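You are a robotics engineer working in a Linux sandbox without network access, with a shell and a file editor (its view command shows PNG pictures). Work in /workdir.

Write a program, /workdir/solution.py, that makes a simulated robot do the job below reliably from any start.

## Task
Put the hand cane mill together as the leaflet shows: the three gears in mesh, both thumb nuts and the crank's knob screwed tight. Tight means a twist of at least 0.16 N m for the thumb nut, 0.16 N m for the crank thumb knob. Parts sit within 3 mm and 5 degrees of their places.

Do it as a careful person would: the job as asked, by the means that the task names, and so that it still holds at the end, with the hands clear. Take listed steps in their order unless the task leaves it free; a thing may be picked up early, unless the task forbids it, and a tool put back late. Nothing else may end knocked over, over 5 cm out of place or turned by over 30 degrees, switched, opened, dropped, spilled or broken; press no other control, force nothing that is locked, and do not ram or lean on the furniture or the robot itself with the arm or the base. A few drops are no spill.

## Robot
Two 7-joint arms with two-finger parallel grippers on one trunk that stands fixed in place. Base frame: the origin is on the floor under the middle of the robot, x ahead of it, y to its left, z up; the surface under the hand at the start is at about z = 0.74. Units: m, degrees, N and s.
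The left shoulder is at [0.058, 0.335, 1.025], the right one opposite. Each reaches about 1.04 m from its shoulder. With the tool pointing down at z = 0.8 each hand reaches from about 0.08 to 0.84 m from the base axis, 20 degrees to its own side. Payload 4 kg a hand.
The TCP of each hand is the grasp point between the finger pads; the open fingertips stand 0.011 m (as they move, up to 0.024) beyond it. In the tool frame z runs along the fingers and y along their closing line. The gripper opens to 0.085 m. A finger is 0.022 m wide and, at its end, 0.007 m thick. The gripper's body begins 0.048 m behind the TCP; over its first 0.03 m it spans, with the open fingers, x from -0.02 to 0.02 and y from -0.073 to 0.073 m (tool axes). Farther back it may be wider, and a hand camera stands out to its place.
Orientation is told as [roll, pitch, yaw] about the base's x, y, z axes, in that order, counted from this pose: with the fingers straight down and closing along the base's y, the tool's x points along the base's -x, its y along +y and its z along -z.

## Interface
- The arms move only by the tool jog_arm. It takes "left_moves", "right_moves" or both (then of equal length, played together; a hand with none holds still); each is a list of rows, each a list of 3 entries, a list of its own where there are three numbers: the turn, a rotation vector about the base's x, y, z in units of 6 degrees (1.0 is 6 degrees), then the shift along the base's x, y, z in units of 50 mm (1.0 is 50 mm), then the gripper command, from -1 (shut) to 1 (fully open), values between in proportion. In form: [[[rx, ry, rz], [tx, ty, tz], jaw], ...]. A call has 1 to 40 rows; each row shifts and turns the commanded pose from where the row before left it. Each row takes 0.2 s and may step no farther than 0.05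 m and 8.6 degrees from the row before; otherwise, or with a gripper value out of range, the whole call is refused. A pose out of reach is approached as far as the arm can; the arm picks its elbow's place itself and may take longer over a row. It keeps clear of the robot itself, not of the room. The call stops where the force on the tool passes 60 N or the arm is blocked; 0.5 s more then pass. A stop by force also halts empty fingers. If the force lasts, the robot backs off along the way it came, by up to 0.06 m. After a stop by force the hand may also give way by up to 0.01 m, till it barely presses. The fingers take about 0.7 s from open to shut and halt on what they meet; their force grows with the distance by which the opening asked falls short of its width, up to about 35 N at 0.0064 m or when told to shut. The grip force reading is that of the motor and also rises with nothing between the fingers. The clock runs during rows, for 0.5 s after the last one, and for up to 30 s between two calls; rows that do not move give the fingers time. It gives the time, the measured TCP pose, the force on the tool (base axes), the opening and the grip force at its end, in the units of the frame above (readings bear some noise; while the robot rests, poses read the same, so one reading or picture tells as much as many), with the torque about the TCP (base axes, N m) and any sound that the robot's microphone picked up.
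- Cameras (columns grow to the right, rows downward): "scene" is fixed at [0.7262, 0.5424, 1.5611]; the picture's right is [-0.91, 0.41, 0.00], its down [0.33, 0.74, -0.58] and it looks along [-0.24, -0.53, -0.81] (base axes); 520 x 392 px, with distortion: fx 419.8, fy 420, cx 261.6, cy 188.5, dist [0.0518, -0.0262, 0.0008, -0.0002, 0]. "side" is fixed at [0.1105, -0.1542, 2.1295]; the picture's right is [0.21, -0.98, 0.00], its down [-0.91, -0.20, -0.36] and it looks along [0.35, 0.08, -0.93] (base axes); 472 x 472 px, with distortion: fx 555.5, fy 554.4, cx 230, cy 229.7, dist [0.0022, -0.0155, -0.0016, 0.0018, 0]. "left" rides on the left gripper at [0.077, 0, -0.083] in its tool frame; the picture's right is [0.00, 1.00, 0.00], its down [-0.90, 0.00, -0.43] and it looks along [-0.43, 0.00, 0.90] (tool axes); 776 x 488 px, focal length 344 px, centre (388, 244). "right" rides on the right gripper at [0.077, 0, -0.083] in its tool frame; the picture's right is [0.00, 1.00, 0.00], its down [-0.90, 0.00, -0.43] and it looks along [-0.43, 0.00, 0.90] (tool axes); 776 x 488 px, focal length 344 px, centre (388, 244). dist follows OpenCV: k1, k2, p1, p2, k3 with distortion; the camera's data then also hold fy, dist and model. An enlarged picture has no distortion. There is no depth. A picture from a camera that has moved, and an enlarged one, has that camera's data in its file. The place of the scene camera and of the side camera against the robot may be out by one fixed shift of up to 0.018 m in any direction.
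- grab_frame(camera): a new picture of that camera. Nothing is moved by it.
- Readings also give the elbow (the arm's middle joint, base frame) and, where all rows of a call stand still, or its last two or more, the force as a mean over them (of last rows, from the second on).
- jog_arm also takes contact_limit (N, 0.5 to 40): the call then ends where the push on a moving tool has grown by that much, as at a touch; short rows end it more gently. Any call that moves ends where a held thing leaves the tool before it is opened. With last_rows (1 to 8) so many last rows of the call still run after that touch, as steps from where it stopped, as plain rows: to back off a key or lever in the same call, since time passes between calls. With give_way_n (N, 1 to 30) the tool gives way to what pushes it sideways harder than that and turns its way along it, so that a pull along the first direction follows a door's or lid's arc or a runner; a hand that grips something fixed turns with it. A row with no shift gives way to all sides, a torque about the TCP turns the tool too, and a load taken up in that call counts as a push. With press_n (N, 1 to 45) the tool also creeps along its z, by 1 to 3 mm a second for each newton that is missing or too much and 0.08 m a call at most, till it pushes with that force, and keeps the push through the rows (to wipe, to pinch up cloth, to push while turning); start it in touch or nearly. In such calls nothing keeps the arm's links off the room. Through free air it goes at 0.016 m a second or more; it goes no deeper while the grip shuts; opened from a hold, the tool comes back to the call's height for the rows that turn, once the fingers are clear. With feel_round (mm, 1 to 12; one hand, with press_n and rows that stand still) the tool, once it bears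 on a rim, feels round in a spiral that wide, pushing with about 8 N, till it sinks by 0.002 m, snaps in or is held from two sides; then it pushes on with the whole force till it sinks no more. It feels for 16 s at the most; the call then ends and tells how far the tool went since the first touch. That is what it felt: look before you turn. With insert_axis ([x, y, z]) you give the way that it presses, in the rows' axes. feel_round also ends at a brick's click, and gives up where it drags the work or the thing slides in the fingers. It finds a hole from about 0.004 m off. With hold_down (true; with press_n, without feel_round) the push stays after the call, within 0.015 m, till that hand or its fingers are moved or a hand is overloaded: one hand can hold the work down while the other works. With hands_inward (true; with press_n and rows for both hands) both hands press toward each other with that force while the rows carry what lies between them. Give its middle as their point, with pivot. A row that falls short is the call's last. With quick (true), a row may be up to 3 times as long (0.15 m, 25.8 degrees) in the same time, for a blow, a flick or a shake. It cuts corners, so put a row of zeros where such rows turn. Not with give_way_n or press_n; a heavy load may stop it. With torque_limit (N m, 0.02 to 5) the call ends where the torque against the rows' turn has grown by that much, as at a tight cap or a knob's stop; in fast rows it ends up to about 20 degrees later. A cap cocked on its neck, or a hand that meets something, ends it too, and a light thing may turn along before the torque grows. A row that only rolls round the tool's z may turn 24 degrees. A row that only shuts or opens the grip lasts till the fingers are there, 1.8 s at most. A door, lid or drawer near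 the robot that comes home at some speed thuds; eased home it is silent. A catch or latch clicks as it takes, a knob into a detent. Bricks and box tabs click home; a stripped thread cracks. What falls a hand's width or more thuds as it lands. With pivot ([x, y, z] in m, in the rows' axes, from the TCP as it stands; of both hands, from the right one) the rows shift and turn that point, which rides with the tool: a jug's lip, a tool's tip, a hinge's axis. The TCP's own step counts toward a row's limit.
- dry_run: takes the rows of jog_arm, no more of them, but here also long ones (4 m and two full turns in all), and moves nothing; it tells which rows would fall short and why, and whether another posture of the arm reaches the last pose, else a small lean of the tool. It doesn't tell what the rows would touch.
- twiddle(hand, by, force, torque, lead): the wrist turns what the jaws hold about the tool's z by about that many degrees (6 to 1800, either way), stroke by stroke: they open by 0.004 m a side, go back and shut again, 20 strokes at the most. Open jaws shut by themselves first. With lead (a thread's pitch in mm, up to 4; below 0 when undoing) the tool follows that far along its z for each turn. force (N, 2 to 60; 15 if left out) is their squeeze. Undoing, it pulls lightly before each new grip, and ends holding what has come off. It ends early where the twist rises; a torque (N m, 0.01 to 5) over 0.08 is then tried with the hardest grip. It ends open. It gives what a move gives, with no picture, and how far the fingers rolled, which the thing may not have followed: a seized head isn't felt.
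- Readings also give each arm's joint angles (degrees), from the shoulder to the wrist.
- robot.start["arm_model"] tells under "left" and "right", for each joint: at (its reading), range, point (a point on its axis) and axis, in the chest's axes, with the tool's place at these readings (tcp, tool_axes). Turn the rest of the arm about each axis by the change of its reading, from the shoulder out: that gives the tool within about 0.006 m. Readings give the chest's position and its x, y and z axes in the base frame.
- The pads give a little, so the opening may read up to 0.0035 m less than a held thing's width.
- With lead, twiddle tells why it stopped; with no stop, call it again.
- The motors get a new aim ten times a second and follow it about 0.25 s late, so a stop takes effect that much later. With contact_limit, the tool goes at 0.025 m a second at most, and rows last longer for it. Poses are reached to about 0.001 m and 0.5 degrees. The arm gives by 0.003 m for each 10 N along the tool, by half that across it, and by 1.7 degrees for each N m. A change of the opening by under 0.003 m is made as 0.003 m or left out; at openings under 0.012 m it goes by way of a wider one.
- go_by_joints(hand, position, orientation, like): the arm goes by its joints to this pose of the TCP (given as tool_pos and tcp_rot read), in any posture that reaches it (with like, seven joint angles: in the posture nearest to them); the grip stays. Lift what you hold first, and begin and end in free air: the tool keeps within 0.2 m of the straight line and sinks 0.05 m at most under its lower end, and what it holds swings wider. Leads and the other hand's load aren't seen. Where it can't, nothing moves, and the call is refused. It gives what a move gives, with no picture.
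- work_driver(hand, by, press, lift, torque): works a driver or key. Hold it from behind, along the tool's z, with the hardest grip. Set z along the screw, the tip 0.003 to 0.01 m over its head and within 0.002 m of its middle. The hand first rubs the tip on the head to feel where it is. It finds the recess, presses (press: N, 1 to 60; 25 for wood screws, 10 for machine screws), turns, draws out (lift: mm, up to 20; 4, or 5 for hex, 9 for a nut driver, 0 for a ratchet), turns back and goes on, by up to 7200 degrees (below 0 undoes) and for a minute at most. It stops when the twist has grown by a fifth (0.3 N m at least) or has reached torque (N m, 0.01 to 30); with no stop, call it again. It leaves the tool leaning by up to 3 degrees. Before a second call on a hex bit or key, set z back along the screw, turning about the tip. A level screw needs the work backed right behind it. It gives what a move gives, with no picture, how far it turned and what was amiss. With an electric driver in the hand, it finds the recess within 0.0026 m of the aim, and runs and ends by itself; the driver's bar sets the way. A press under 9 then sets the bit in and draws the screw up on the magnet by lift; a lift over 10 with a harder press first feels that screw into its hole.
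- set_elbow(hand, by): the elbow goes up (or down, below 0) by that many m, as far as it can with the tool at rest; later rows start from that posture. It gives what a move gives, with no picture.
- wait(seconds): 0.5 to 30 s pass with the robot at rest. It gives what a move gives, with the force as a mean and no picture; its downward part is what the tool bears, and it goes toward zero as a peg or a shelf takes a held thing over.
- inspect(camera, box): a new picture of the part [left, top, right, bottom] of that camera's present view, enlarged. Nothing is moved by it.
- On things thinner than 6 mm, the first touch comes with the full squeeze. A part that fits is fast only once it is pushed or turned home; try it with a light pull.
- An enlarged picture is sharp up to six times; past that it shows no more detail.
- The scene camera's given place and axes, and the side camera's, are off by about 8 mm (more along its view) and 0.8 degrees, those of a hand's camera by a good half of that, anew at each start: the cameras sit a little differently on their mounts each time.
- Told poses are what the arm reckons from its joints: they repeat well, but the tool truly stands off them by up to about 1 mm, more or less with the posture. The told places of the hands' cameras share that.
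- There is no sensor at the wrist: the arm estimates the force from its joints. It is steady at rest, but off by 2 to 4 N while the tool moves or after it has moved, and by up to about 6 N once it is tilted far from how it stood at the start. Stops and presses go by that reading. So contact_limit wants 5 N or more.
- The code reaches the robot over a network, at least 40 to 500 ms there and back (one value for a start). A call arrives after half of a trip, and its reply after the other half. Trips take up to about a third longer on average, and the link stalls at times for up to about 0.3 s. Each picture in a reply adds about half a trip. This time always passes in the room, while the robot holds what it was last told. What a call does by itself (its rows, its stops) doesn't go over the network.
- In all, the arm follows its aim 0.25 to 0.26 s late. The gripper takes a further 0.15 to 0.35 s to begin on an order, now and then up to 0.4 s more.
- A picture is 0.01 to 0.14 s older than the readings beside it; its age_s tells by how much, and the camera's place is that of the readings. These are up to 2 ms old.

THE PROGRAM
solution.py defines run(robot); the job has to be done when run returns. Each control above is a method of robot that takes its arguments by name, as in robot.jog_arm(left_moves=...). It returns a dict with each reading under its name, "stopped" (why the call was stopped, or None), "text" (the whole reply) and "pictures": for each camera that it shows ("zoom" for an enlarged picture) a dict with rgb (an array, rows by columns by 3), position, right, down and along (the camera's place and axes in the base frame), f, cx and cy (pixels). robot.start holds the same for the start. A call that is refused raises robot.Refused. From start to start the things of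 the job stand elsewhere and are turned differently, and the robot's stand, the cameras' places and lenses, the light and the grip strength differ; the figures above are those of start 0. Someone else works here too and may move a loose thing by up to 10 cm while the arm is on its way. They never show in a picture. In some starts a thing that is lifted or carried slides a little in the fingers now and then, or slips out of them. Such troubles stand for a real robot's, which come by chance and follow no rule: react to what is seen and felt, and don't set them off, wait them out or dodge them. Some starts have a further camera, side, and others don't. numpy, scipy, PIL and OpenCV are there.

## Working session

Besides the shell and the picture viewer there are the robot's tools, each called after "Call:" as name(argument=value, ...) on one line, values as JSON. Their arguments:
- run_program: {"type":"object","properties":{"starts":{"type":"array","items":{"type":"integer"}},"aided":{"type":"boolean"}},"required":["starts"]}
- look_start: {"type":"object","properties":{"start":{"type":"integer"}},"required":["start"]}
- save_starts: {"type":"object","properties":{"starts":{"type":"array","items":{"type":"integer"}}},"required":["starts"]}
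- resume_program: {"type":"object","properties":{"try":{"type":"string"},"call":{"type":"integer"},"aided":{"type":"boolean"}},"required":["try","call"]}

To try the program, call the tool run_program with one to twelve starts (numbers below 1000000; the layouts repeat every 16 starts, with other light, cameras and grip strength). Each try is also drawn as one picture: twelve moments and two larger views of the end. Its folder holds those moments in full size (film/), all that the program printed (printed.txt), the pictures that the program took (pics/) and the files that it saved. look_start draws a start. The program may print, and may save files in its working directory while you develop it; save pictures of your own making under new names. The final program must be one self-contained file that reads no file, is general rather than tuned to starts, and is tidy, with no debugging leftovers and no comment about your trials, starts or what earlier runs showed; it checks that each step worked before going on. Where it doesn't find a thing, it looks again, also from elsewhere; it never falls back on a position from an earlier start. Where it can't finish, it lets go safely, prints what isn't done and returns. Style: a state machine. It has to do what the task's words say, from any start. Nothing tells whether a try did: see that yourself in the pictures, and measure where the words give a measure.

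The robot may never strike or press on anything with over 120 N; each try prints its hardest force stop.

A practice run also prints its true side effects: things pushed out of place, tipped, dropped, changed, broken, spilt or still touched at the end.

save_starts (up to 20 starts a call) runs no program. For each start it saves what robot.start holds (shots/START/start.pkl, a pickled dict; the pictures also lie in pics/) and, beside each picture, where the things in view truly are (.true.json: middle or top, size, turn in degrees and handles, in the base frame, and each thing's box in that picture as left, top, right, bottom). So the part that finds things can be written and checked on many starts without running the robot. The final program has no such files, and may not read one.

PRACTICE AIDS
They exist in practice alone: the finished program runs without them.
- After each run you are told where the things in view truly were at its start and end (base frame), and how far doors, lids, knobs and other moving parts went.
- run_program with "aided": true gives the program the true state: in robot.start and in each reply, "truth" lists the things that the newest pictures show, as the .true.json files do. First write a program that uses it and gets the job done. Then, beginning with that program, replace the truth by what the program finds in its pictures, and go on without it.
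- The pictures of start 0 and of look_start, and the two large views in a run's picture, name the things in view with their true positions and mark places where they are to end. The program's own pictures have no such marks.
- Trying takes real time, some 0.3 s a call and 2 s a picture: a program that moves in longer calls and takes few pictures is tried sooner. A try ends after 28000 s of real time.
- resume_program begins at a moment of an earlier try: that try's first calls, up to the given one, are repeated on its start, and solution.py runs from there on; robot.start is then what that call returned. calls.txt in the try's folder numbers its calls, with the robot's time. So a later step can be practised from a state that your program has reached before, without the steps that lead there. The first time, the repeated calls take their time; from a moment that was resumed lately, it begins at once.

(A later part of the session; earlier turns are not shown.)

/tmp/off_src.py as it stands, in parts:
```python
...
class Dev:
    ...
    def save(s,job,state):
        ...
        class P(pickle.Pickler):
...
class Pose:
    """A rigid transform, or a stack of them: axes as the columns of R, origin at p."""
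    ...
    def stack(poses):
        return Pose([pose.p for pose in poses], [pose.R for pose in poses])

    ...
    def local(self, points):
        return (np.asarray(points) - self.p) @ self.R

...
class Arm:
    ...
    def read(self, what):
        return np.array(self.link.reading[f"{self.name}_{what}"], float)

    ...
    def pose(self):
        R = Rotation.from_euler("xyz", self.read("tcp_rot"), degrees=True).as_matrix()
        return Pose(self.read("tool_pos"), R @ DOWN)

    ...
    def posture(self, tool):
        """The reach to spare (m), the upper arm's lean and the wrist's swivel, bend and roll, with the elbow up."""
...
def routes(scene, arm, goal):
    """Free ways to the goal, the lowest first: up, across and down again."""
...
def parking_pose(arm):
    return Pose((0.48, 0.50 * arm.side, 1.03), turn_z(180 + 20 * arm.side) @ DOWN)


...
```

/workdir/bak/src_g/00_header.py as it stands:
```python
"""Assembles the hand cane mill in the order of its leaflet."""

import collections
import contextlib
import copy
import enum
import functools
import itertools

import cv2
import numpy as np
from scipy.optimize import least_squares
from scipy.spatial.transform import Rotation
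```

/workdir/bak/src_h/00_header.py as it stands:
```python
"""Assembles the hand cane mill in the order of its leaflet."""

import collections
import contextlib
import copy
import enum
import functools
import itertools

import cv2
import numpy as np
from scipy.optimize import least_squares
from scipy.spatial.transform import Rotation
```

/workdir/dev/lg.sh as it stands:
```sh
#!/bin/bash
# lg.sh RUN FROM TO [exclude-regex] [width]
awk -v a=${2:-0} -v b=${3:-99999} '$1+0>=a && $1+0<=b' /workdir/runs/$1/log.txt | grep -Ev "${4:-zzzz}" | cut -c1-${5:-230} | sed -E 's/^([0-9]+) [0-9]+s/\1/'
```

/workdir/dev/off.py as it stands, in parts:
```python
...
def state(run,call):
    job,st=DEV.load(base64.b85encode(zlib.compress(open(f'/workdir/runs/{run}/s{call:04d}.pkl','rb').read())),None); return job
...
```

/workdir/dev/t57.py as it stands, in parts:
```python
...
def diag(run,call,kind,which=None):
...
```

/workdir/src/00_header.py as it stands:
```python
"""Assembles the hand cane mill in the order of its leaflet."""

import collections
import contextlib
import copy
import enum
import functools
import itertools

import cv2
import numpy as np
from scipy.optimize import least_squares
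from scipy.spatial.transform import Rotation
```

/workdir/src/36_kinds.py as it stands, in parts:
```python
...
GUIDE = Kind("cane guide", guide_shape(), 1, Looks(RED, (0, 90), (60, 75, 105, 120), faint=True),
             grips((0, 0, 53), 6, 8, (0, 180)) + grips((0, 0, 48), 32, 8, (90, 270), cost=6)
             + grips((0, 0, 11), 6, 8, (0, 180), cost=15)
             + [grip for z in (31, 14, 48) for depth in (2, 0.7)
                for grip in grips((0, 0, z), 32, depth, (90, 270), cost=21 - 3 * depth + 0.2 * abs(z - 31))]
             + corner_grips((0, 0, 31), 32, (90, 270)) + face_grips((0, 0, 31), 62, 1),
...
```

```bash
cd /workdir/dev; cat > t65.py <<'E'
from off import *
job=state('027_start183',1174); left,right=job.arms
print(job.link.reading['arm_model']['left']['range'])
for a in job.arms: print(a.name,a.read('joint angles'),a.pose.p,a.pose.axis,np.round([float(x) for x in a.posture(a.pose)],2))
path=next(routes(job.scene,left,parking_pose(left))); P=left.posture(Pose.stack(path)); print('roll',P[-1].round(),'\nswivel',P[2].round(),'\nbend',P[3].round(),'\nlean',P[1].round())
print(np.array([p.p for p in path])[::3])
for c in (1155,): 
    job=state('027_start183',c)
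    for a in job.arms: print(a.name,a.read('joint angles'),a.pose.p,a.pose.axis,np.round([float(x) for x in a.posture(a.pose)],2))
E
python3 t65.py; grep parked ../runs/027_start183/log.txt | grep left | tail -4; ../dev/lg.sh 027_start188 930 961 'held same|search' 250
```

```text
[[-175.0, 175.0], [-126.0, 126.0], [-175.0, 175.0], [2.0, 145.0], [-175.0, 175.0], [-117.0, 117.0], [-175.0, 175.0]]
left [-47.5  73.4 -59.1 109.  150.5 -37.2 127.1] [0.478 0.117 0.9  ] [ 0.    -0.966 -0.259] [  0.31  53.45  70.    68.99 -20.05]
right [-32.2  73.7 -58.5 110.1 -50.7  26.1  23.1] [ 0.478 -0.004  0.895] [-0.004  0.966 -0.257] [  0.31  54.07  85.1   64.08 -43.51]
roll [-20. -20. -20. -21. -22. -23. -24. -25. -26. -26. -26. -25. -23. -21. -19. -16. -14. -12. -11.  -9.  -9.  -9.] 
swivel [70. 69. 68. 65. 62. 57. 52. 46. 40. 34. 27. 21. 15. 10.  5.  0.  4.  7.  9. 11. 11. 11.] 
bend [69. 69. 68. 67. 66. 65. 65. 65. 65. 66. 68. 69. 71. 72. 73. 74. 75. 76. 76. 76. 76. 76.] 
lean [53. 53. 52. 49. 47. 43. 40. 37. 34. 31. 29. 27. 26. 25. 24. 23. 23. 23. 23. 22. 22. 22.]
[[0.478 0.117 0.9  ]
 [0.478 0.14  0.908]
 [0.478 0.2   0.928]
 [0.479 0.28  0.955]
 [0.479 0.365 0.984]
 [0.48  0.44  1.01 ]
 [0.48  0.489 1.026]
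 [0.48  0.5   1.03 ]]
left [ 63.7  87.7 -41.1  35.5 121.2  64.3 -96.9] [ 0.529 -0.419  0.804] [ 0.879 -0.278 -0.386] [  0.03  83.97  85.6   51.68 -98.4 ]
right [-39.3  22.8 -25.4  83.2   9.7  76.   -6.6] [ 0.48 -0.5   1.03] [ 0.004  0.    -1.   ] [ 0.18 22.68 11.24 76.3   8.92]
477 872s parked left [-59.30 33.60 -63.60 82.40 29.60 82.30 -24.00]
805 1732s parked left [-62.10 38.20 -73.20 82.50 36.30 85.60 -29.90]
927 1934s parked left [-63.70 45.00 -84.40 82.20 44.50 91.40 -36.60]
1087 2285s parked left [-63.40 51.50 -93.90 82.20 51.90 97.70 -42.90]
930 refit 0.59 [-0.22 -0.11 0.08] [-0.06 -0.05 -2.75]
933 shut 29.20 [43.50] [-0.00 -0.35 0.49] [0.10 1.00 0.70]
935 == CARRY crank thumb knob cpu 328
935 placing 6.35 0.00
935 == STEADY crank thumb knob cpu 328
941 steady 31.00 [-0.00 -0.98 -0.17] [0.00 0.17 -0.98] [2.30 1.30 4.00]
941 == CARRY crank thumb knob cpu 328
941 placing 6.35 0.00
942 DROP crank thumb knob CARRY at [683.68 -256.66 961.83] base [677.77 -179.43 768.92]
943    SOUND heard thud
944 TROUBLE the right arm was stopped: the held thing left the tool
944 == RECOVER crank thumb knob cpu 328
950 == SEEK crank thumb knob cpu 328
953 TROUBLE the left arm finds no way there
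953 == RECOVER crank thumb knob cpu 329
955 == CHOOSE  cpu 329
955 == SEEK crank thumb knob cpu 329
959 parked right [-28.50 21.00 -9.20 83.70 3.40 75.40 -0.80]
959 TROUBLE the left camera finds no place to look from
959 == RECOVER crank thumb knob cpu 330
961 == CHOOSE  cpu 330
961 == SEEK crank thumb knob cpu 330
```

```bash
cd /workdir; grep -nE 'DROP|SOUND|placing|down left|TROUBLE' runs/027_start187/log.txt | awk '$1' | sed -E 's/^[0-9]+://' | cut -c1-140 | sed -n '/mill bridge CARRY/,$p' | head -50; echo; for r in runs/027_*; do echo $r $(grep -c thud $r/log.txt) $(grep -c ' DROP ' $r/log.txt) $(grep -c 'stopped.*left the tool' $r/log.txt); done
```

```text
523 1120s DROP mill bridge CARRY at [706.30 -409.05 908.90] base [627.87 -179.84 769.79]
524 1124s    SOUND heard thud
525 1126s TROUBLE the right arm was stopped: the held thing left the tool
558 1186s placing 3.74 0.00
566 1201s down left -0.44 xy [0.50 -0.54] force [0.30 -0.10 1.60]
587 1234s placing 0.20 0.00
595 1247s down left 7.59 xy [-0.32 -0.33] force [-1.10 0.20 0.20]
635 1513s placing 1.29 0.00
643 1525s down left 8.07 xy [0.22 -0.04] force [0.30 0.70 1.30]
683 1790s placing 0.72 0.00
684 1790s DROP brass gear CARRY at [645.87 -179.83 966.79] base [627.87 -179.84 769.79]
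686 1797s TROUBLE the right arm was stopped: the held thing left the tool
698 1817s TROUBLE the brass gear is not in its place
729 1868s placing 1.29 0.00
738 1886s down left 12.94 xy [0.33 0.38] force [1.80 0.60 0.60]
741 1893s down left -0.66 xy [0.74 -0.31] force [0.90 0.60 2.50]
762 1927s placing 8.29 0.00
763 1927s DROP brass gear CARRY at [575.48 -210.07 909.79] base [627.87 -179.84 769.79]
764 1932s    SOUND heard thud
765 1934s TROUBLE the right arm was stopped: the held thing left the tool
798 1986s placing 7.96 0.00
807 2000s down left 12.41 xy [0.28 0.05] force [0.80 -0.20 -0.50]
810 2006s down left -0.58 xy [-0.34 0.03] force [0.00 0.40 2.60]
831 2038s placing 11.64 0.00
832 2038s DROP brass gear CARRY at [609.88 -210.84 942.79] base [627.87 -179.84 769.79]
834 2046s TROUBLE the right arm was stopped: the held thing left the tool
846 2065s TROUBLE the brass gear is not in its place
1011 2524s TROUBLE the brass gear is not where it was
1099 2787s TROUBLE the brass gear is not where it was
1190 3045s TROUBLE the brass gear is not where it was
1278 3302s TROUBLE the brass gear is not where it was

runs/027_start176 0 1 1
runs/027_start177 3 3 3
runs/027_start178 2 2 6
runs/027_start179 1 2 2
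runs/027_start183 5 7 7
runs/027_start185 5 7 7
runs/027_start186 4 5 11
runs/027_start187 4 6 6
runs/027_start188 2 7 7
runs/027_start190 2 4 6
runs/027_start191 2 2 4
```

```bash
cd /workdir; dev/lg.sh 027_start186 95 260 'held same|search|parked|identify' 200 | head -90
```

```text
96 refit 0.92 [0.13 -0.02 0.10] [-0.04 0.09 0.49]
99 shut 6.00 [37.10] [0.41 -0.23 -0.48] [-0.50 1.50 2.30]
101 == CARRY cane guide cpu 70
101 placing 7.86 0.00
102 DROP cane guide CARRY at [693.38 -32.48 927.89] base [677.72 -130.28 769.63]
103    SOUND heard thud
104 TROUBLE the left arm was stopped: the held thing left the tool
104 == RECOVER cane guide cpu 70
108 == SEEK cane guide cpu 70
121 found cane guide 0.74 [731.44 -0.07 750.27] tilt 89.91
121 == CHOOSE  cpu 72
121 TROUBLE no grip is found for the cane guide
121 == RECOVER cane guide cpu 75
123 == SEEK cane guide cpu 75
134 found cane guide 0.46 [731.40 0.32 751.12] tilt 89.99
134 == CHOOSE  cpu 77
134 TROUBLE no grip is found for the cane guide
134 == RECOVER cane guide cpu 79
136 == SEEK cane guide cpu 79
186 unfolded right [-34.90 21.80 -18.30 83.50 6.40 75.40 -3.20]
217 found cane guide 0.39 [731.40 0.28 750.51] tilt 90.01
217 == CHOOSE  cpu 125
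217 TROUBLE no grip is found for the cane guide
217 == RECOVER cane guide cpu 128
219 == SEEK cane guide cpu 128
251 unfolded left [-34.70 21.90 -18.70 83.60 7.20 75.50 -4.50]
```

```bash
cd /workdir/dev; cat > /tmp/t.py <<'E'
import sys; sys.path.insert(0,'/workdir/dev')
from t57 import *
job,part=diag('027_start186',121,GUIDE)
print(part.pose.R, job.scene.base.local(part.pose(part.shape.skin))[:,2].min()*1000)
E
python3 /tmp/t.py; ./lg.sh 027_start186 260 520 'held same|search|parked|identify|== |dry' 200 | head -40; ls ../runs/027_start186/o0[34]*
```

```text
027_start186 121 cane guide at [ 53.575 130.278 -19.357] axis [ 0.991 -0.137  0.002]
  left 61 61 [(-3.8, -3.8, 'base', 32, 30, 48), (-3.8, -3.8, 'base', 32, 30, 55), (-3.8, -2.7, 'board', 62, 30, 347), (-3.8, -2.7, 'board', 62, 30, 347), (-3.9, -3.9, 'board', 32, 30, 44)]
      no lift [(-3.8, -2.7, 'board', 62, 30, 347), (-3.8, -2.7, 'board', 62, 30, 347), (-4.0, -3.2, 'board', 62, 50, 373), (-3.8, -3.8, 'base', 32, 30, 48)]
  right 86 86 [(-3.8, -3.8, 'base', 32, 30, 40), (-3.8, -3.8, 'base', 32, 30, 42), (-3.9, -3.9, 'board', 32, 30, 36), (-3.9, -3.9, 'board', 32, 30, 38), (-4.1, -4.1, 'base', 32, 15, 31)]
      no lift [(-3.8, -3.8, 'base', 32, 30, 40), (-3.8, -3.8, 'base', 32, 30, 42), (-3.9, -3.9, 'board', 32, 30, 36), (-3.9, -3.9, 'board', 32, 30, 38)]
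[[ 0.137 -0.001  0.991]
 [ 0.991  0.002 -0.137]
 [-0.002  1.     0.002]] -22.436750043624333
289 unfolded right [-34.70 21.70 -18.20 83.80 6.70 75.20 -4.00]
303 found cane guide 0.32 [731.66 -0.09 750.83] tilt 90.04
303 TROUBLE no grip is found for the cane guide
381 found cane guide 0.28 [736.91 -9.60 777.38] tilt 133.87
381 plan cane guide right cost 86.67 width 32 42 lean 17.63 at [736.91 -9.60 777.38] tilt 133.87
390 examined cane guide 0.63 [-5.30 9.91 -26.67] tilt 89.91
390 TROUBLE no grip is found for the cane guide
392 TROUBLE no grip is found for the cane guide
473 found cane guide 0.20 [724.96 0.38 769.94] tilt 46.54
473 plan cane guide left cost 321.44 width 32 42 lean 13.72 at [724.96 0.38 769.94] tilt 46.54
484 examined cane guide 0.37 [6.95 -0.73 -14.14] tilt 90.28
484 plan cane guide left cost 613.15 width 62 67 lean 34.49 at [731.91 -0.35 755.80] tilt 90.28
488 refit 0.35 [2.72 -6.65 -0.14] [0.32 0.01 4.34]
491 shut 62.40 [38.60] [-0.44 0.11 -0.36] [1.60 -0.20 3.30]
493 placing inf 0
493 meeting 74.03 32 [466.37 46.90 842.92] [0.00 -0.71 -0.71] [-0.28 0.90 -0.34]
500 refit 0.72 [0.67 1.66 1.97] [2.69 1.78 -2.39]
503 shut 32.00 [39.20] [0.68 -0.06 0.52] [-1.50 0.70 0.30]
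508 placing 40.33 0.00
512 mill 0.79 [-0.33 -0.11 -0.47]
516 down left 0.33 xy [0.62 0.84] force [-0.80 2.50 4.10]
519 sitting 0.82 341 [-0.42 0.05 -0.20] yaw -41.29 higher 0.53 [-0.02 0.49 2.96]
519 plan bronze bush right cost 6.20 width 28 38 lean 0.09 at [435.23 8.79 749.40] tilt 0.09
../runs/027_start186/o0390_exam0.jpg
../runs/027_start186/o0390_exam1.jpg
../runs/027_start186/o0484_exam0.jpg
../runs/027_start186/o0484_exam1.jpg
../runs/027_start186/o0488_take.jpg
../runs/027_start186/o0493_hold.jpg
../runs/027_start186/o0496_hold.jpg
```

```bash
cd /workdir; ls runs/027_start179/film | head -20; python3 -c "
from PIL import Image
im=Image.open('runs/027_start179/film.png'); print(im.size); w,h=im.size; im.crop((0,int(h*0.55),w,h)).save('/tmp/a.png')"
```

```text
00_0s.png
01_43s.png
02_71s.png
03_113s.png
04_175s.png
05_255s.png
06_317s.png
07_446s.png
08_565s.png
09_858s.png
10_1035s.png
11_1210s.png
(1280, 1000)
```

View /tmp/a.png

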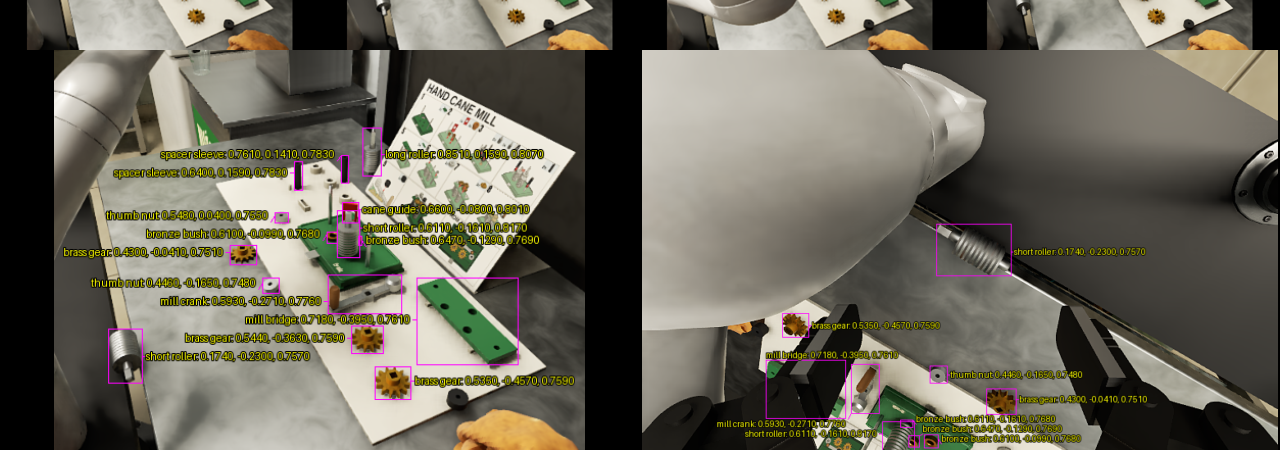

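```bash
cd /workdir; ctx(){ n=$(grep -n "$2" runs/027_start$1/log.txt | sed -n ${5:-1}p | cut -d: -f1); echo "--- $1 $2"; sed -n "$((n-$3)),$((n+$4))p" runs/027_start$1/log.txt | grep -vE 'search |parked' | cut -c1-210 | sed -E 's/^([0-9]+) [0-9]+s/\1/'; }; ctx 185 'TROUBLE the bronze bush is not between' 8 14; ctx 185 "TROUBLE the long roller won" 22 16; ctx 186 'TROUBLE the right arm finds no way' 14 10
```

```text
--- 185 TROUBLE the bronze bush is not between
159 plan bronze bush right cost 6.20 width 28 38 lean 0.03 at [467.94 131.54 757.42] tilt 0.03
159 == EXAMINE bronze bush cpu 125
168    identify b 0.90 386 t0 | b 0.90 386 t0 | b 0.90 386 t0 | b 0.90 384 t0 | b 0.32 59 t138 | b 0.27 34 t43 | b 0.23 17 t173
168 examined bronze bush 0.90 [-0.09 -0.31 0.06] tilt 0.08
168 plan bronze bush right cost 6.31 width 28 38 lean 0.08 at [467.85 131.23 757.48] tilt 0.08
168 == TAKE bronze bush cpu 129
172 refit 0.93 [-0.02 -0.41 0.08] [0.04 -0.07 0.18]
175 shut 0.00 [28.80] [-0.35 0.12 -0.47] [1.20 0.10 1.70]
175 TROUBLE the bronze bush is not between the fingers
175 == RECOVER bronze bush cpu 129
179 == CHOOSE  cpu 129
179 plan bronze bush right cost 6.34 width 28 38 lean 0.03 at [533.81 86.56 757.46] tilt 0.03
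179 == EXAMINE bronze bush cpu 131
188    identify b 0.87 370 t0 | b 0.87 371 t0 | b 0.87 369 t0 | b 0.87 368 t0 | b 0.30 57 t53 | b 0.29 45 t180 | b 0.27 34 t39
188 examined bronze bush 0.87 [0.12 -0.36 0.22] tilt 0.04
188 absent bronze bush [467.82 130.81 757.56] 0.01 0.00
188 TROUBLE a part has been moved
188 == RECOVER bronze bush cpu 132
190 == SEEK bronze bush cpu 132
204 found bronze bush 0.65 [540.01 131.27 757.80] tilt 0.03
204 == CHOOSE  cpu 135
--- 185 TROUBLE the long roller won
540 == EXAMINE long roller cpu 233
549    identify l 0.54 390 t0 | l 0.53 387 t0 | l 0.53 389 t0 | s 0.46 288 t0 | s 0.44 254 t0 | l 0.43 272 t0 | s 0.43 257 t0
549    squares long roller [0.55 0.55 0.55 0.26 0.26 0.26 0.52 0.55 0.55]
549    squares short roller [0.29 0.29 0.28 0.23 0.23 0.23 0.24 0.26 0.29]
549 examined long roller 0.54 [-0.22 -0.22 -0.49] tilt 0.07
549 plan long roller left cost 27.67 width 10 20 lean 21.93 at [793.80 207.23 806.79] tilt 0.07
549 == TAKE long roller cpu 238
553 refit 0.68 [-0.08 0.20 -0.37] [-0.03 0.09 -0.70]
556 shut 9.50 [37.50] [0.51 -0.41 -0.01] [-3.10 -3.60 0.80]
558    held same 0.55 385 [0.23 0.17 0.51] [-0.40 0.42 0.70] moved 0.56 378 [0.25 0.16 0.65] [-0.45 0.48 0.82]
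558 == CARRY long roller cpu 238
558 placing 10.81 0.00
561    held same 0.48 386 [0.19 0.08 -0.14] [0.21 0.10 -0.55] moved 0.51 380 [-3.51 0.01 7.02] [-0.24 0.02 0.59]
561 == AIM long roller cpu 239
562 mill 0.59 [0.07 0.24 -0.60]
564    held same 0.48 376 [-0.34 -0.37 0.03] [1.18 -0.18 -2.21] moved 0.47 379 [-3.70 0.10 6.62] [-0.29 -0.24 0.50]
564 == INSERT long roller cpu 239
568 down left 6.16 xy [0.54 0.63] force [-2.20 -2.40 -1.80]
569    text jog_arm left joints allow a turn about the tool's z of: [190.0, -200.0] | the left tool went since the first touch: [0.0013, -0.0013, -0.0002]
570 down left 5.99 xy [2.44 -1.04] force [-0.30 -1.50 2.40]
571    text jog_arm left joints allow a turn about the tool's z of: [190.0, -200.0] | the left tool went since the first touch: [0.0025, 0.0004, 0.0]
572 down left 6.03 xy [6.16 -3.71] force [-3.00 -0.20 9.80]
572 TROUBLE the long roller won't go down
572 == RECOVER long roller cpu 239
575 == CARRY long roller cpu 239
575 placing 10.95 0.00
578    held same 0.37 377 [-0.93 -0.42 -0.02] [-0.36 -0.19 1.26] moved 0.49 340 [-5.67 0.57 4.11] [0.86 -1.52 -2.59]
578 TROUBLE the long roller has shifted in the fingers
578 == RECOVER long roller cpu 239
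581 == CARRY long roller cpu 239
581 placing 11.82 0.00
584    held same 0.51 342 [0.21 0.06 0.36] [-0.81 0.05 1.53] moved 0.51 349 [-0.23 0.32 1.50] [-2.26 0.18 4.32]
584 == AIM long roller cpu 239
585 mill 0.58 [0.55 0.27 -0.85]
587    held same 0.45 333 [0.27 0.16 -0.03] [-0.18 0.06 0.18] moved 0.40 314 [2.05 -0.82 -5.11] [0.32 -1.67 0.62]
587 == INSERT long roller cpu 240
589 down left -0.04 xy [0.21 -0.22] force [-2.10 -3.40 -3.10]
589 == RELEASE long roller cpu 240
591 == CHECK long roller cpu 240
--- 186 TROUBLE the right arm finds no way
894 found spacer sleeve 0.71 [672.17 -189.79 804.62] tilt 0.32
894 == CHOOSE  cpu 410
894 plan spacer sleeve right cost 251.75 width 18 28 lean 60.32 at [672.17 -189.79 804.62] tilt 0.32
894 == EXAMINE spacer sleeve cpu 428
903    identify s 0.70 198 t0 | s 0.70 197 t0 | s 0.47 118 t1 | s 0.20 2 t2 | s 0.10 -40 t78 | s 0.09 -46 t82 | s 0.01 -86 t0
903 examined spacer sleeve 0.70 [0.44 0.24 0.34] tilt 0.15
903 plan spacer sleeve right cost 235.04 width 18 28 lean 60.12 at [672.60 -189.55 804.95] tilt 0.15
903 == TAKE spacer sleeve cpu 448
907 refit 0.80 [0.01 -0.55 -0.19] [0.00 0.01 -5.35]
910 shut 17.60 [38.40] [0.47 0.29 -0.13] [0.40 2.70 -0.30]
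912    held same 0.63 167 [-0.30 0.31 0.30] [-0.61 0.11 -0.01] moved 0.72 166 [-1.25 0.68 1.91] [1.49 -2.11 1.53]
912 == CARRY spacer sleeve cpu 448
912 placing 57.52 0.00
912 TROUBLE the right arm finds no way there
912 == RECOVER spacer sleeve cpu 448
915 == CARRY spacer sleeve cpu 448
915 placing 66.23 6.00
915 TROUBLE the right arm finds no way there
915 == RECOVER spacer sleeve cpu 448
918 == CARRY spacer sleeve cpu 448
918 placing 69.31 12.00
921    held same 0.73 170 [0.14 -0.56 0.02] [0.13 0.49 -0.03] moved 0.76 166 [0.99 -0.59 -1.36] [4.30 1.94 2.43]
921 == AIM spacer sleeve cpu 448
922 mill 0.45 [2.07 1.07 0.23]
```

```bash
cd /workdir; ctx(){ n=$(grep -n "$2" runs/027_start$1/log.txt | sed -n ${5:-1}p | cut -d: -f1); echo "--- $1 $2"; sed -n "$((n-$3)),$((n+$4))p" runs/027_start$1/log.txt | grep -vE 'search |parked' | cut -c1-210 | sed -E 's/^([0-9]+) [0-9]+s/\1/'; }; ctx 186 'TROUBLE the thumb nut is not between' 16 18; ctx 190 'TROUBLE the mill bridge is not between' 12 16; ctx 178 'TROUBLE the brass gear is not in its' 26 8 2; ctx 179 'TROUBLE the right arm finds no way' 5 1
```

```text
--- 186 TROUBLE the thumb nut is not between
1199    held same 0.76 182 [0.04 0.14 0.62] [-0.03 0.14 0.01] moved 0.77 182 [-0.06 0.12 0.73] [0.01 0.03 -0.01]
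1199 == CARRY thumb nut cpu 510
1199 placing 38.63 0.00
1202    held same 0.73 182 [0.15 -0.11 0.14] [-0.00 0.05 0.00] moved 0.73 182 [0.17 -0.11 0.12] [-0.00 0.08 0.03]
1202 == AIM thumb nut cpu 510
1203 mill 0.54 [1.91 1.73 -0.26]
1205    held same 0.72 182 [-0.07 0.03 0.05] [0.06 -0.06 -0.01] moved 0.72 182 [-0.12 -0.01 0.10] [0.23 -0.12 -0.05]
1205 == INSERT thumb nut cpu 510
1207 down left 7.57 xy [-0.45 0.45] force [-0.50 0.90 -0.60]
1207 == SCREW thumb nut cpu 510
1208    text twiddle fingers rolled: 120.0 | strokes: 2
1211 anew 4.12 29.10 [1.50 0.75 6.92] [-3.30 1.40 2.10]
1212    text twiddle fingers rolled: 760.0 | strokes: 5
1215 anew 3.79 28.80 [-0.49 0.34 6.93] [-1.10 -0.10 2.20]
1216    text twiddle fingers rolled: 244.0 | strokes: 3 | stopped: the grip shut on nothing
1219 anew 3.71 0.00 [-1.00 1.05 10.66] [-0.10 -0.60 -0.20]
1219 TROUBLE the thumb nut is not between the fingers
1219 == RECOVER thumb nut cpu 510
1223 == CHECK thumb nut cpu 510
1224 sitting 0.70 147 [-1.00 0.85 1.61] yaw -6.41 higher 0.79 [-0.23 0.08 5.81]
1224 TROUBLE the thumb nut is not home
1224 == RECOVER thumb nut cpu 511
1226 == CHOOSE  cpu 511
1226 plan thumb nut right cost 25.45 width 30 40 lean 3.85 at [676.96 -47.60 858.23] tilt 1.79
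1226 == TAKE thumb nut cpu 511
1232 refit 0.52 [1.44 -0.27 0.24] [-0.09 0.11 -3.66]
1235 shut 30.00 [39.00] [0.19 0.23 -0.21] [0.40 1.80 1.80]
1235 == SCREW thumb nut cpu 511
1236    text twiddle fingers rolled: 120.0 | strokes: 2
1239 anew 0.40 29.60 [1.71 2.33 1.72] [-1.90 1.00 0.60]
1240    text twiddle fingers rolled: 760.0 | strokes: 5
1243 anew 0.22 29.60 [2.27 0.96 0.22] [1.10 1.00 0.00]
1244    text twiddle fingers rolled: 244.0 | strokes: 4 | stopped: the twist at the wrist rose to the torque asked for
1250    text twiddle fingers rolled: 0.0 | strokes: 2 | stopped: the twist at the wrist rose to the torque asked for
--- 190 TROUBLE the mill bridge is not between
497 found mill bridge 0.62 [686.42 -364.88 766.61] tilt 7.99
497 == CHOOSE  cpu 239
497 plan mill bridge right cost 11.68 width 58 68 lean 3.01 at [686.42 -364.88 766.61] tilt 7.99
497 == EXAMINE mill bridge cpu 239
506    identify m 0.72 572 t8 | m 0.72 571 t8 | m 0.72 571 t8 | m 0.72 571 t8 | m 0.41 234 t8 | m 0.10 -106 t16 | m 0.08 -130 t17
506 examined mill bridge 0.72 [0.17 0.31 -0.11] tilt 7.82
506 plan mill bridge right cost 11.58 width 58 68 lean 2.83 at [686.59 -364.58 766.50] tilt 7.82
506 == TAKE mill bridge cpu 241
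510 refit 0.80 [-0.01 -1.00 -0.37] [0.04 0.05 -0.02]
513 shut 0.00 [22.80] [1.23 1.24 -8.94] [0.00 2.40 11.70]
513 TROUBLE the mill bridge is not between the fingers
513 == RECOVER mill bridge cpu 241
517 == CHOOSE  cpu 241
517 plan mill bridge right cost 18.10 width 58 68 lean 7.86 at [686.58 -365.58 766.13] tilt 7.86
517 == EXAMINE mill bridge cpu 241
526    identify m 0.02 -183 t0 | m 0.01 -82 t63 | m 0.01 -217 t16 | m 0.01 -134 t61 | m 0.01 -98 t64 | m 0.01 -214 t6 | m 0.00 -241 t8
526 examined mill bridge 0.02 [1.23 -1.90 -13.82] tilt 0.02
526 TROUBLE the mill bridge is not where it was
526 == RECOVER mill bridge cpu 244
528 == SEEK mill bridge cpu 244
540 found mill bridge 0.68 [715.37 -386.93 761.20] tilt 0.04
540 == CHOOSE  cpu 247
540 plan mill bridge right cost 14.38 width 58 68 lean 0.04 at [715.37 -386.93 761.20] tilt 0.04
540 == EXAMINE mill bridge cpu 247
549    identify m 0.72 576 t0 | m 0.72 576 t0 | m 0.72 576 t0 | m 0.72 576 t0 | m 0.72 576 t0 | m 0.72 576 t0 | m 0.72 576 t0
549 examined mill bridge 0.72 [-0.33 0.47 0.01] tilt 0.22
--- 178 TROUBLE the brass gear is not in its
891 == CARRY brass gear cpu 256
891 placing inf 0
891 == PASS brass gear cpu 256
891 meeting 22.78 22 [403.58 42.03 861.90] [0.00 0.26 -0.97] [-0.62 -0.72 -0.30]
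894    held same 0.83 489 [-0.08 -0.00 0.07] [-0.03 -0.01 0.02] moved 0.83 489 [-0.11 -0.00 0.10] [-0.04 -0.00 0.03]
898 refit 0.69 [-1.01 -0.93 -0.16] [-0.01 -0.01 0.03]
901 shut 21.70 [38.90] [-0.04 -0.03 -0.41] [2.70 1.40 1.80]
906    held same 0.72 410 [0.12 -0.30 0.26] [0.17 -0.03 0.12] moved 0.72 412 [0.11 -0.32 0.28] [0.23 -0.03 0.16]
906 == CARRY brass gear cpu 257
906 placing 12.50 0.00
909    held same 0.75 411 [0.54 -0.03 0.63] [-0.37 1.50 0.92] moved 0.75 410 [0.54 -0.03 0.68] [-0.35 1.60 0.92]
909 == AIM brass gear cpu 257
910 mill 0.51 [1.34 1.13 0.16]
911 square 0.76 140 -135.76 was 133.92 [-0.79 -0.63 -0.92]
913    held same 0.79 410 [0.11 -0.04 -0.09] [0.15 0.09 0.02] moved 0.79 410 [0.12 -0.05 -0.11] [0.18 0.10 0.04]
913 == INSERT brass gear cpu 258
917 down left 12.92 xy [-24.08 24.80] force [0.30 0.40 -1.00]
920 down left 8.13 xy [-23.26 23.48] force [-0.20 -0.80 -1.50]
923 down left 7.18 xy [-23.04 22.26] force [0.30 -1.20 0.00]
926 down left 6.84 xy [-22.55 22.04] force [-1.70 -0.60 0.60]
929 down left -1.39 xy [-22.55 21.32] force [0.40 0.90 0.30]
929 == RELEASE brass gear cpu 258
931 == CHECK brass gear cpu 258
932 sitting 0.04 543 [-0.24 -0.64 0.26] yaw -165.80 higher 0.07 [0.29 -0.20 21.28]
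939 sitting 0.05 1104 [0.93 -0.37 -1.12] yaw -165.66 higher 0.06 [0.41 -0.10 20.91]
939 TROUBLE the brass gear is not in its place
939 == RECOVER brass gear cpu 260
941 == SEEK brass gear cpu 260
954 found brass gear 0.56 [520.35 -126.73 758.33] tilt 0.04
954 == CHOOSE  cpu 262
954 plan brass gear right cost 3.10 width 22 32 lean 0.04 at [520.35 -126.73 758.33] tilt 0.04
954 == EXAMINE brass gear cpu 262
--- 179 TROUBLE the right arm finds no way
590    dry right hand would fall short: row 3, 4, 5, 6, 7, 8, 9, 10, 11, 12, 13, 14, 15, 16, 17, 18, 19, 20, 21, 22, 23 (row 3: the arm would meet the robot's body; short by 0.01 m and 4.0 degrees; anothe
591    dry right hand would fall short: row 4, 5, 6, 7, 8, 9, 10, 11, 12, 13, 14, 15, 16, 17, 18, 19, 20, 21, 22, 23 (row 4: the arm would meet the robot's body; short by 0.015 m and 7.0 degrees; another 
592    dry right hand would fall short: row 7 (row 7: the arm would meet the robot's body; short by 0.012 m and 5.0 degrees; another posture of the arm reaches the last pose)
592 TROUBLE the right arm finds no way there
592 == RECOVER short roller cpu 709
```

```bash
cd /workdir; ls; wc -l src/*.py
```

```text
bak
dev
pics
runs
shots
solution.py
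src
start0
truth_all.txt
    15 src/00_header.py
   298 src/10_geometry.py
   199 src/20_shapes.py
    61 src/22_gripper.py
   220 src/30_vision.py
   153 src/32_search.py
    69 src/34_calibration.py
   155 src/36_kinds.py
   124 src/40_scene.py
   228 src/42_arm.py
   358 src/44_planning.py
    54 src/46_looking.py
   259 src/48_finding.py
   120 src/50_survey.py
   516 src/60_job.py
  2829 total
```

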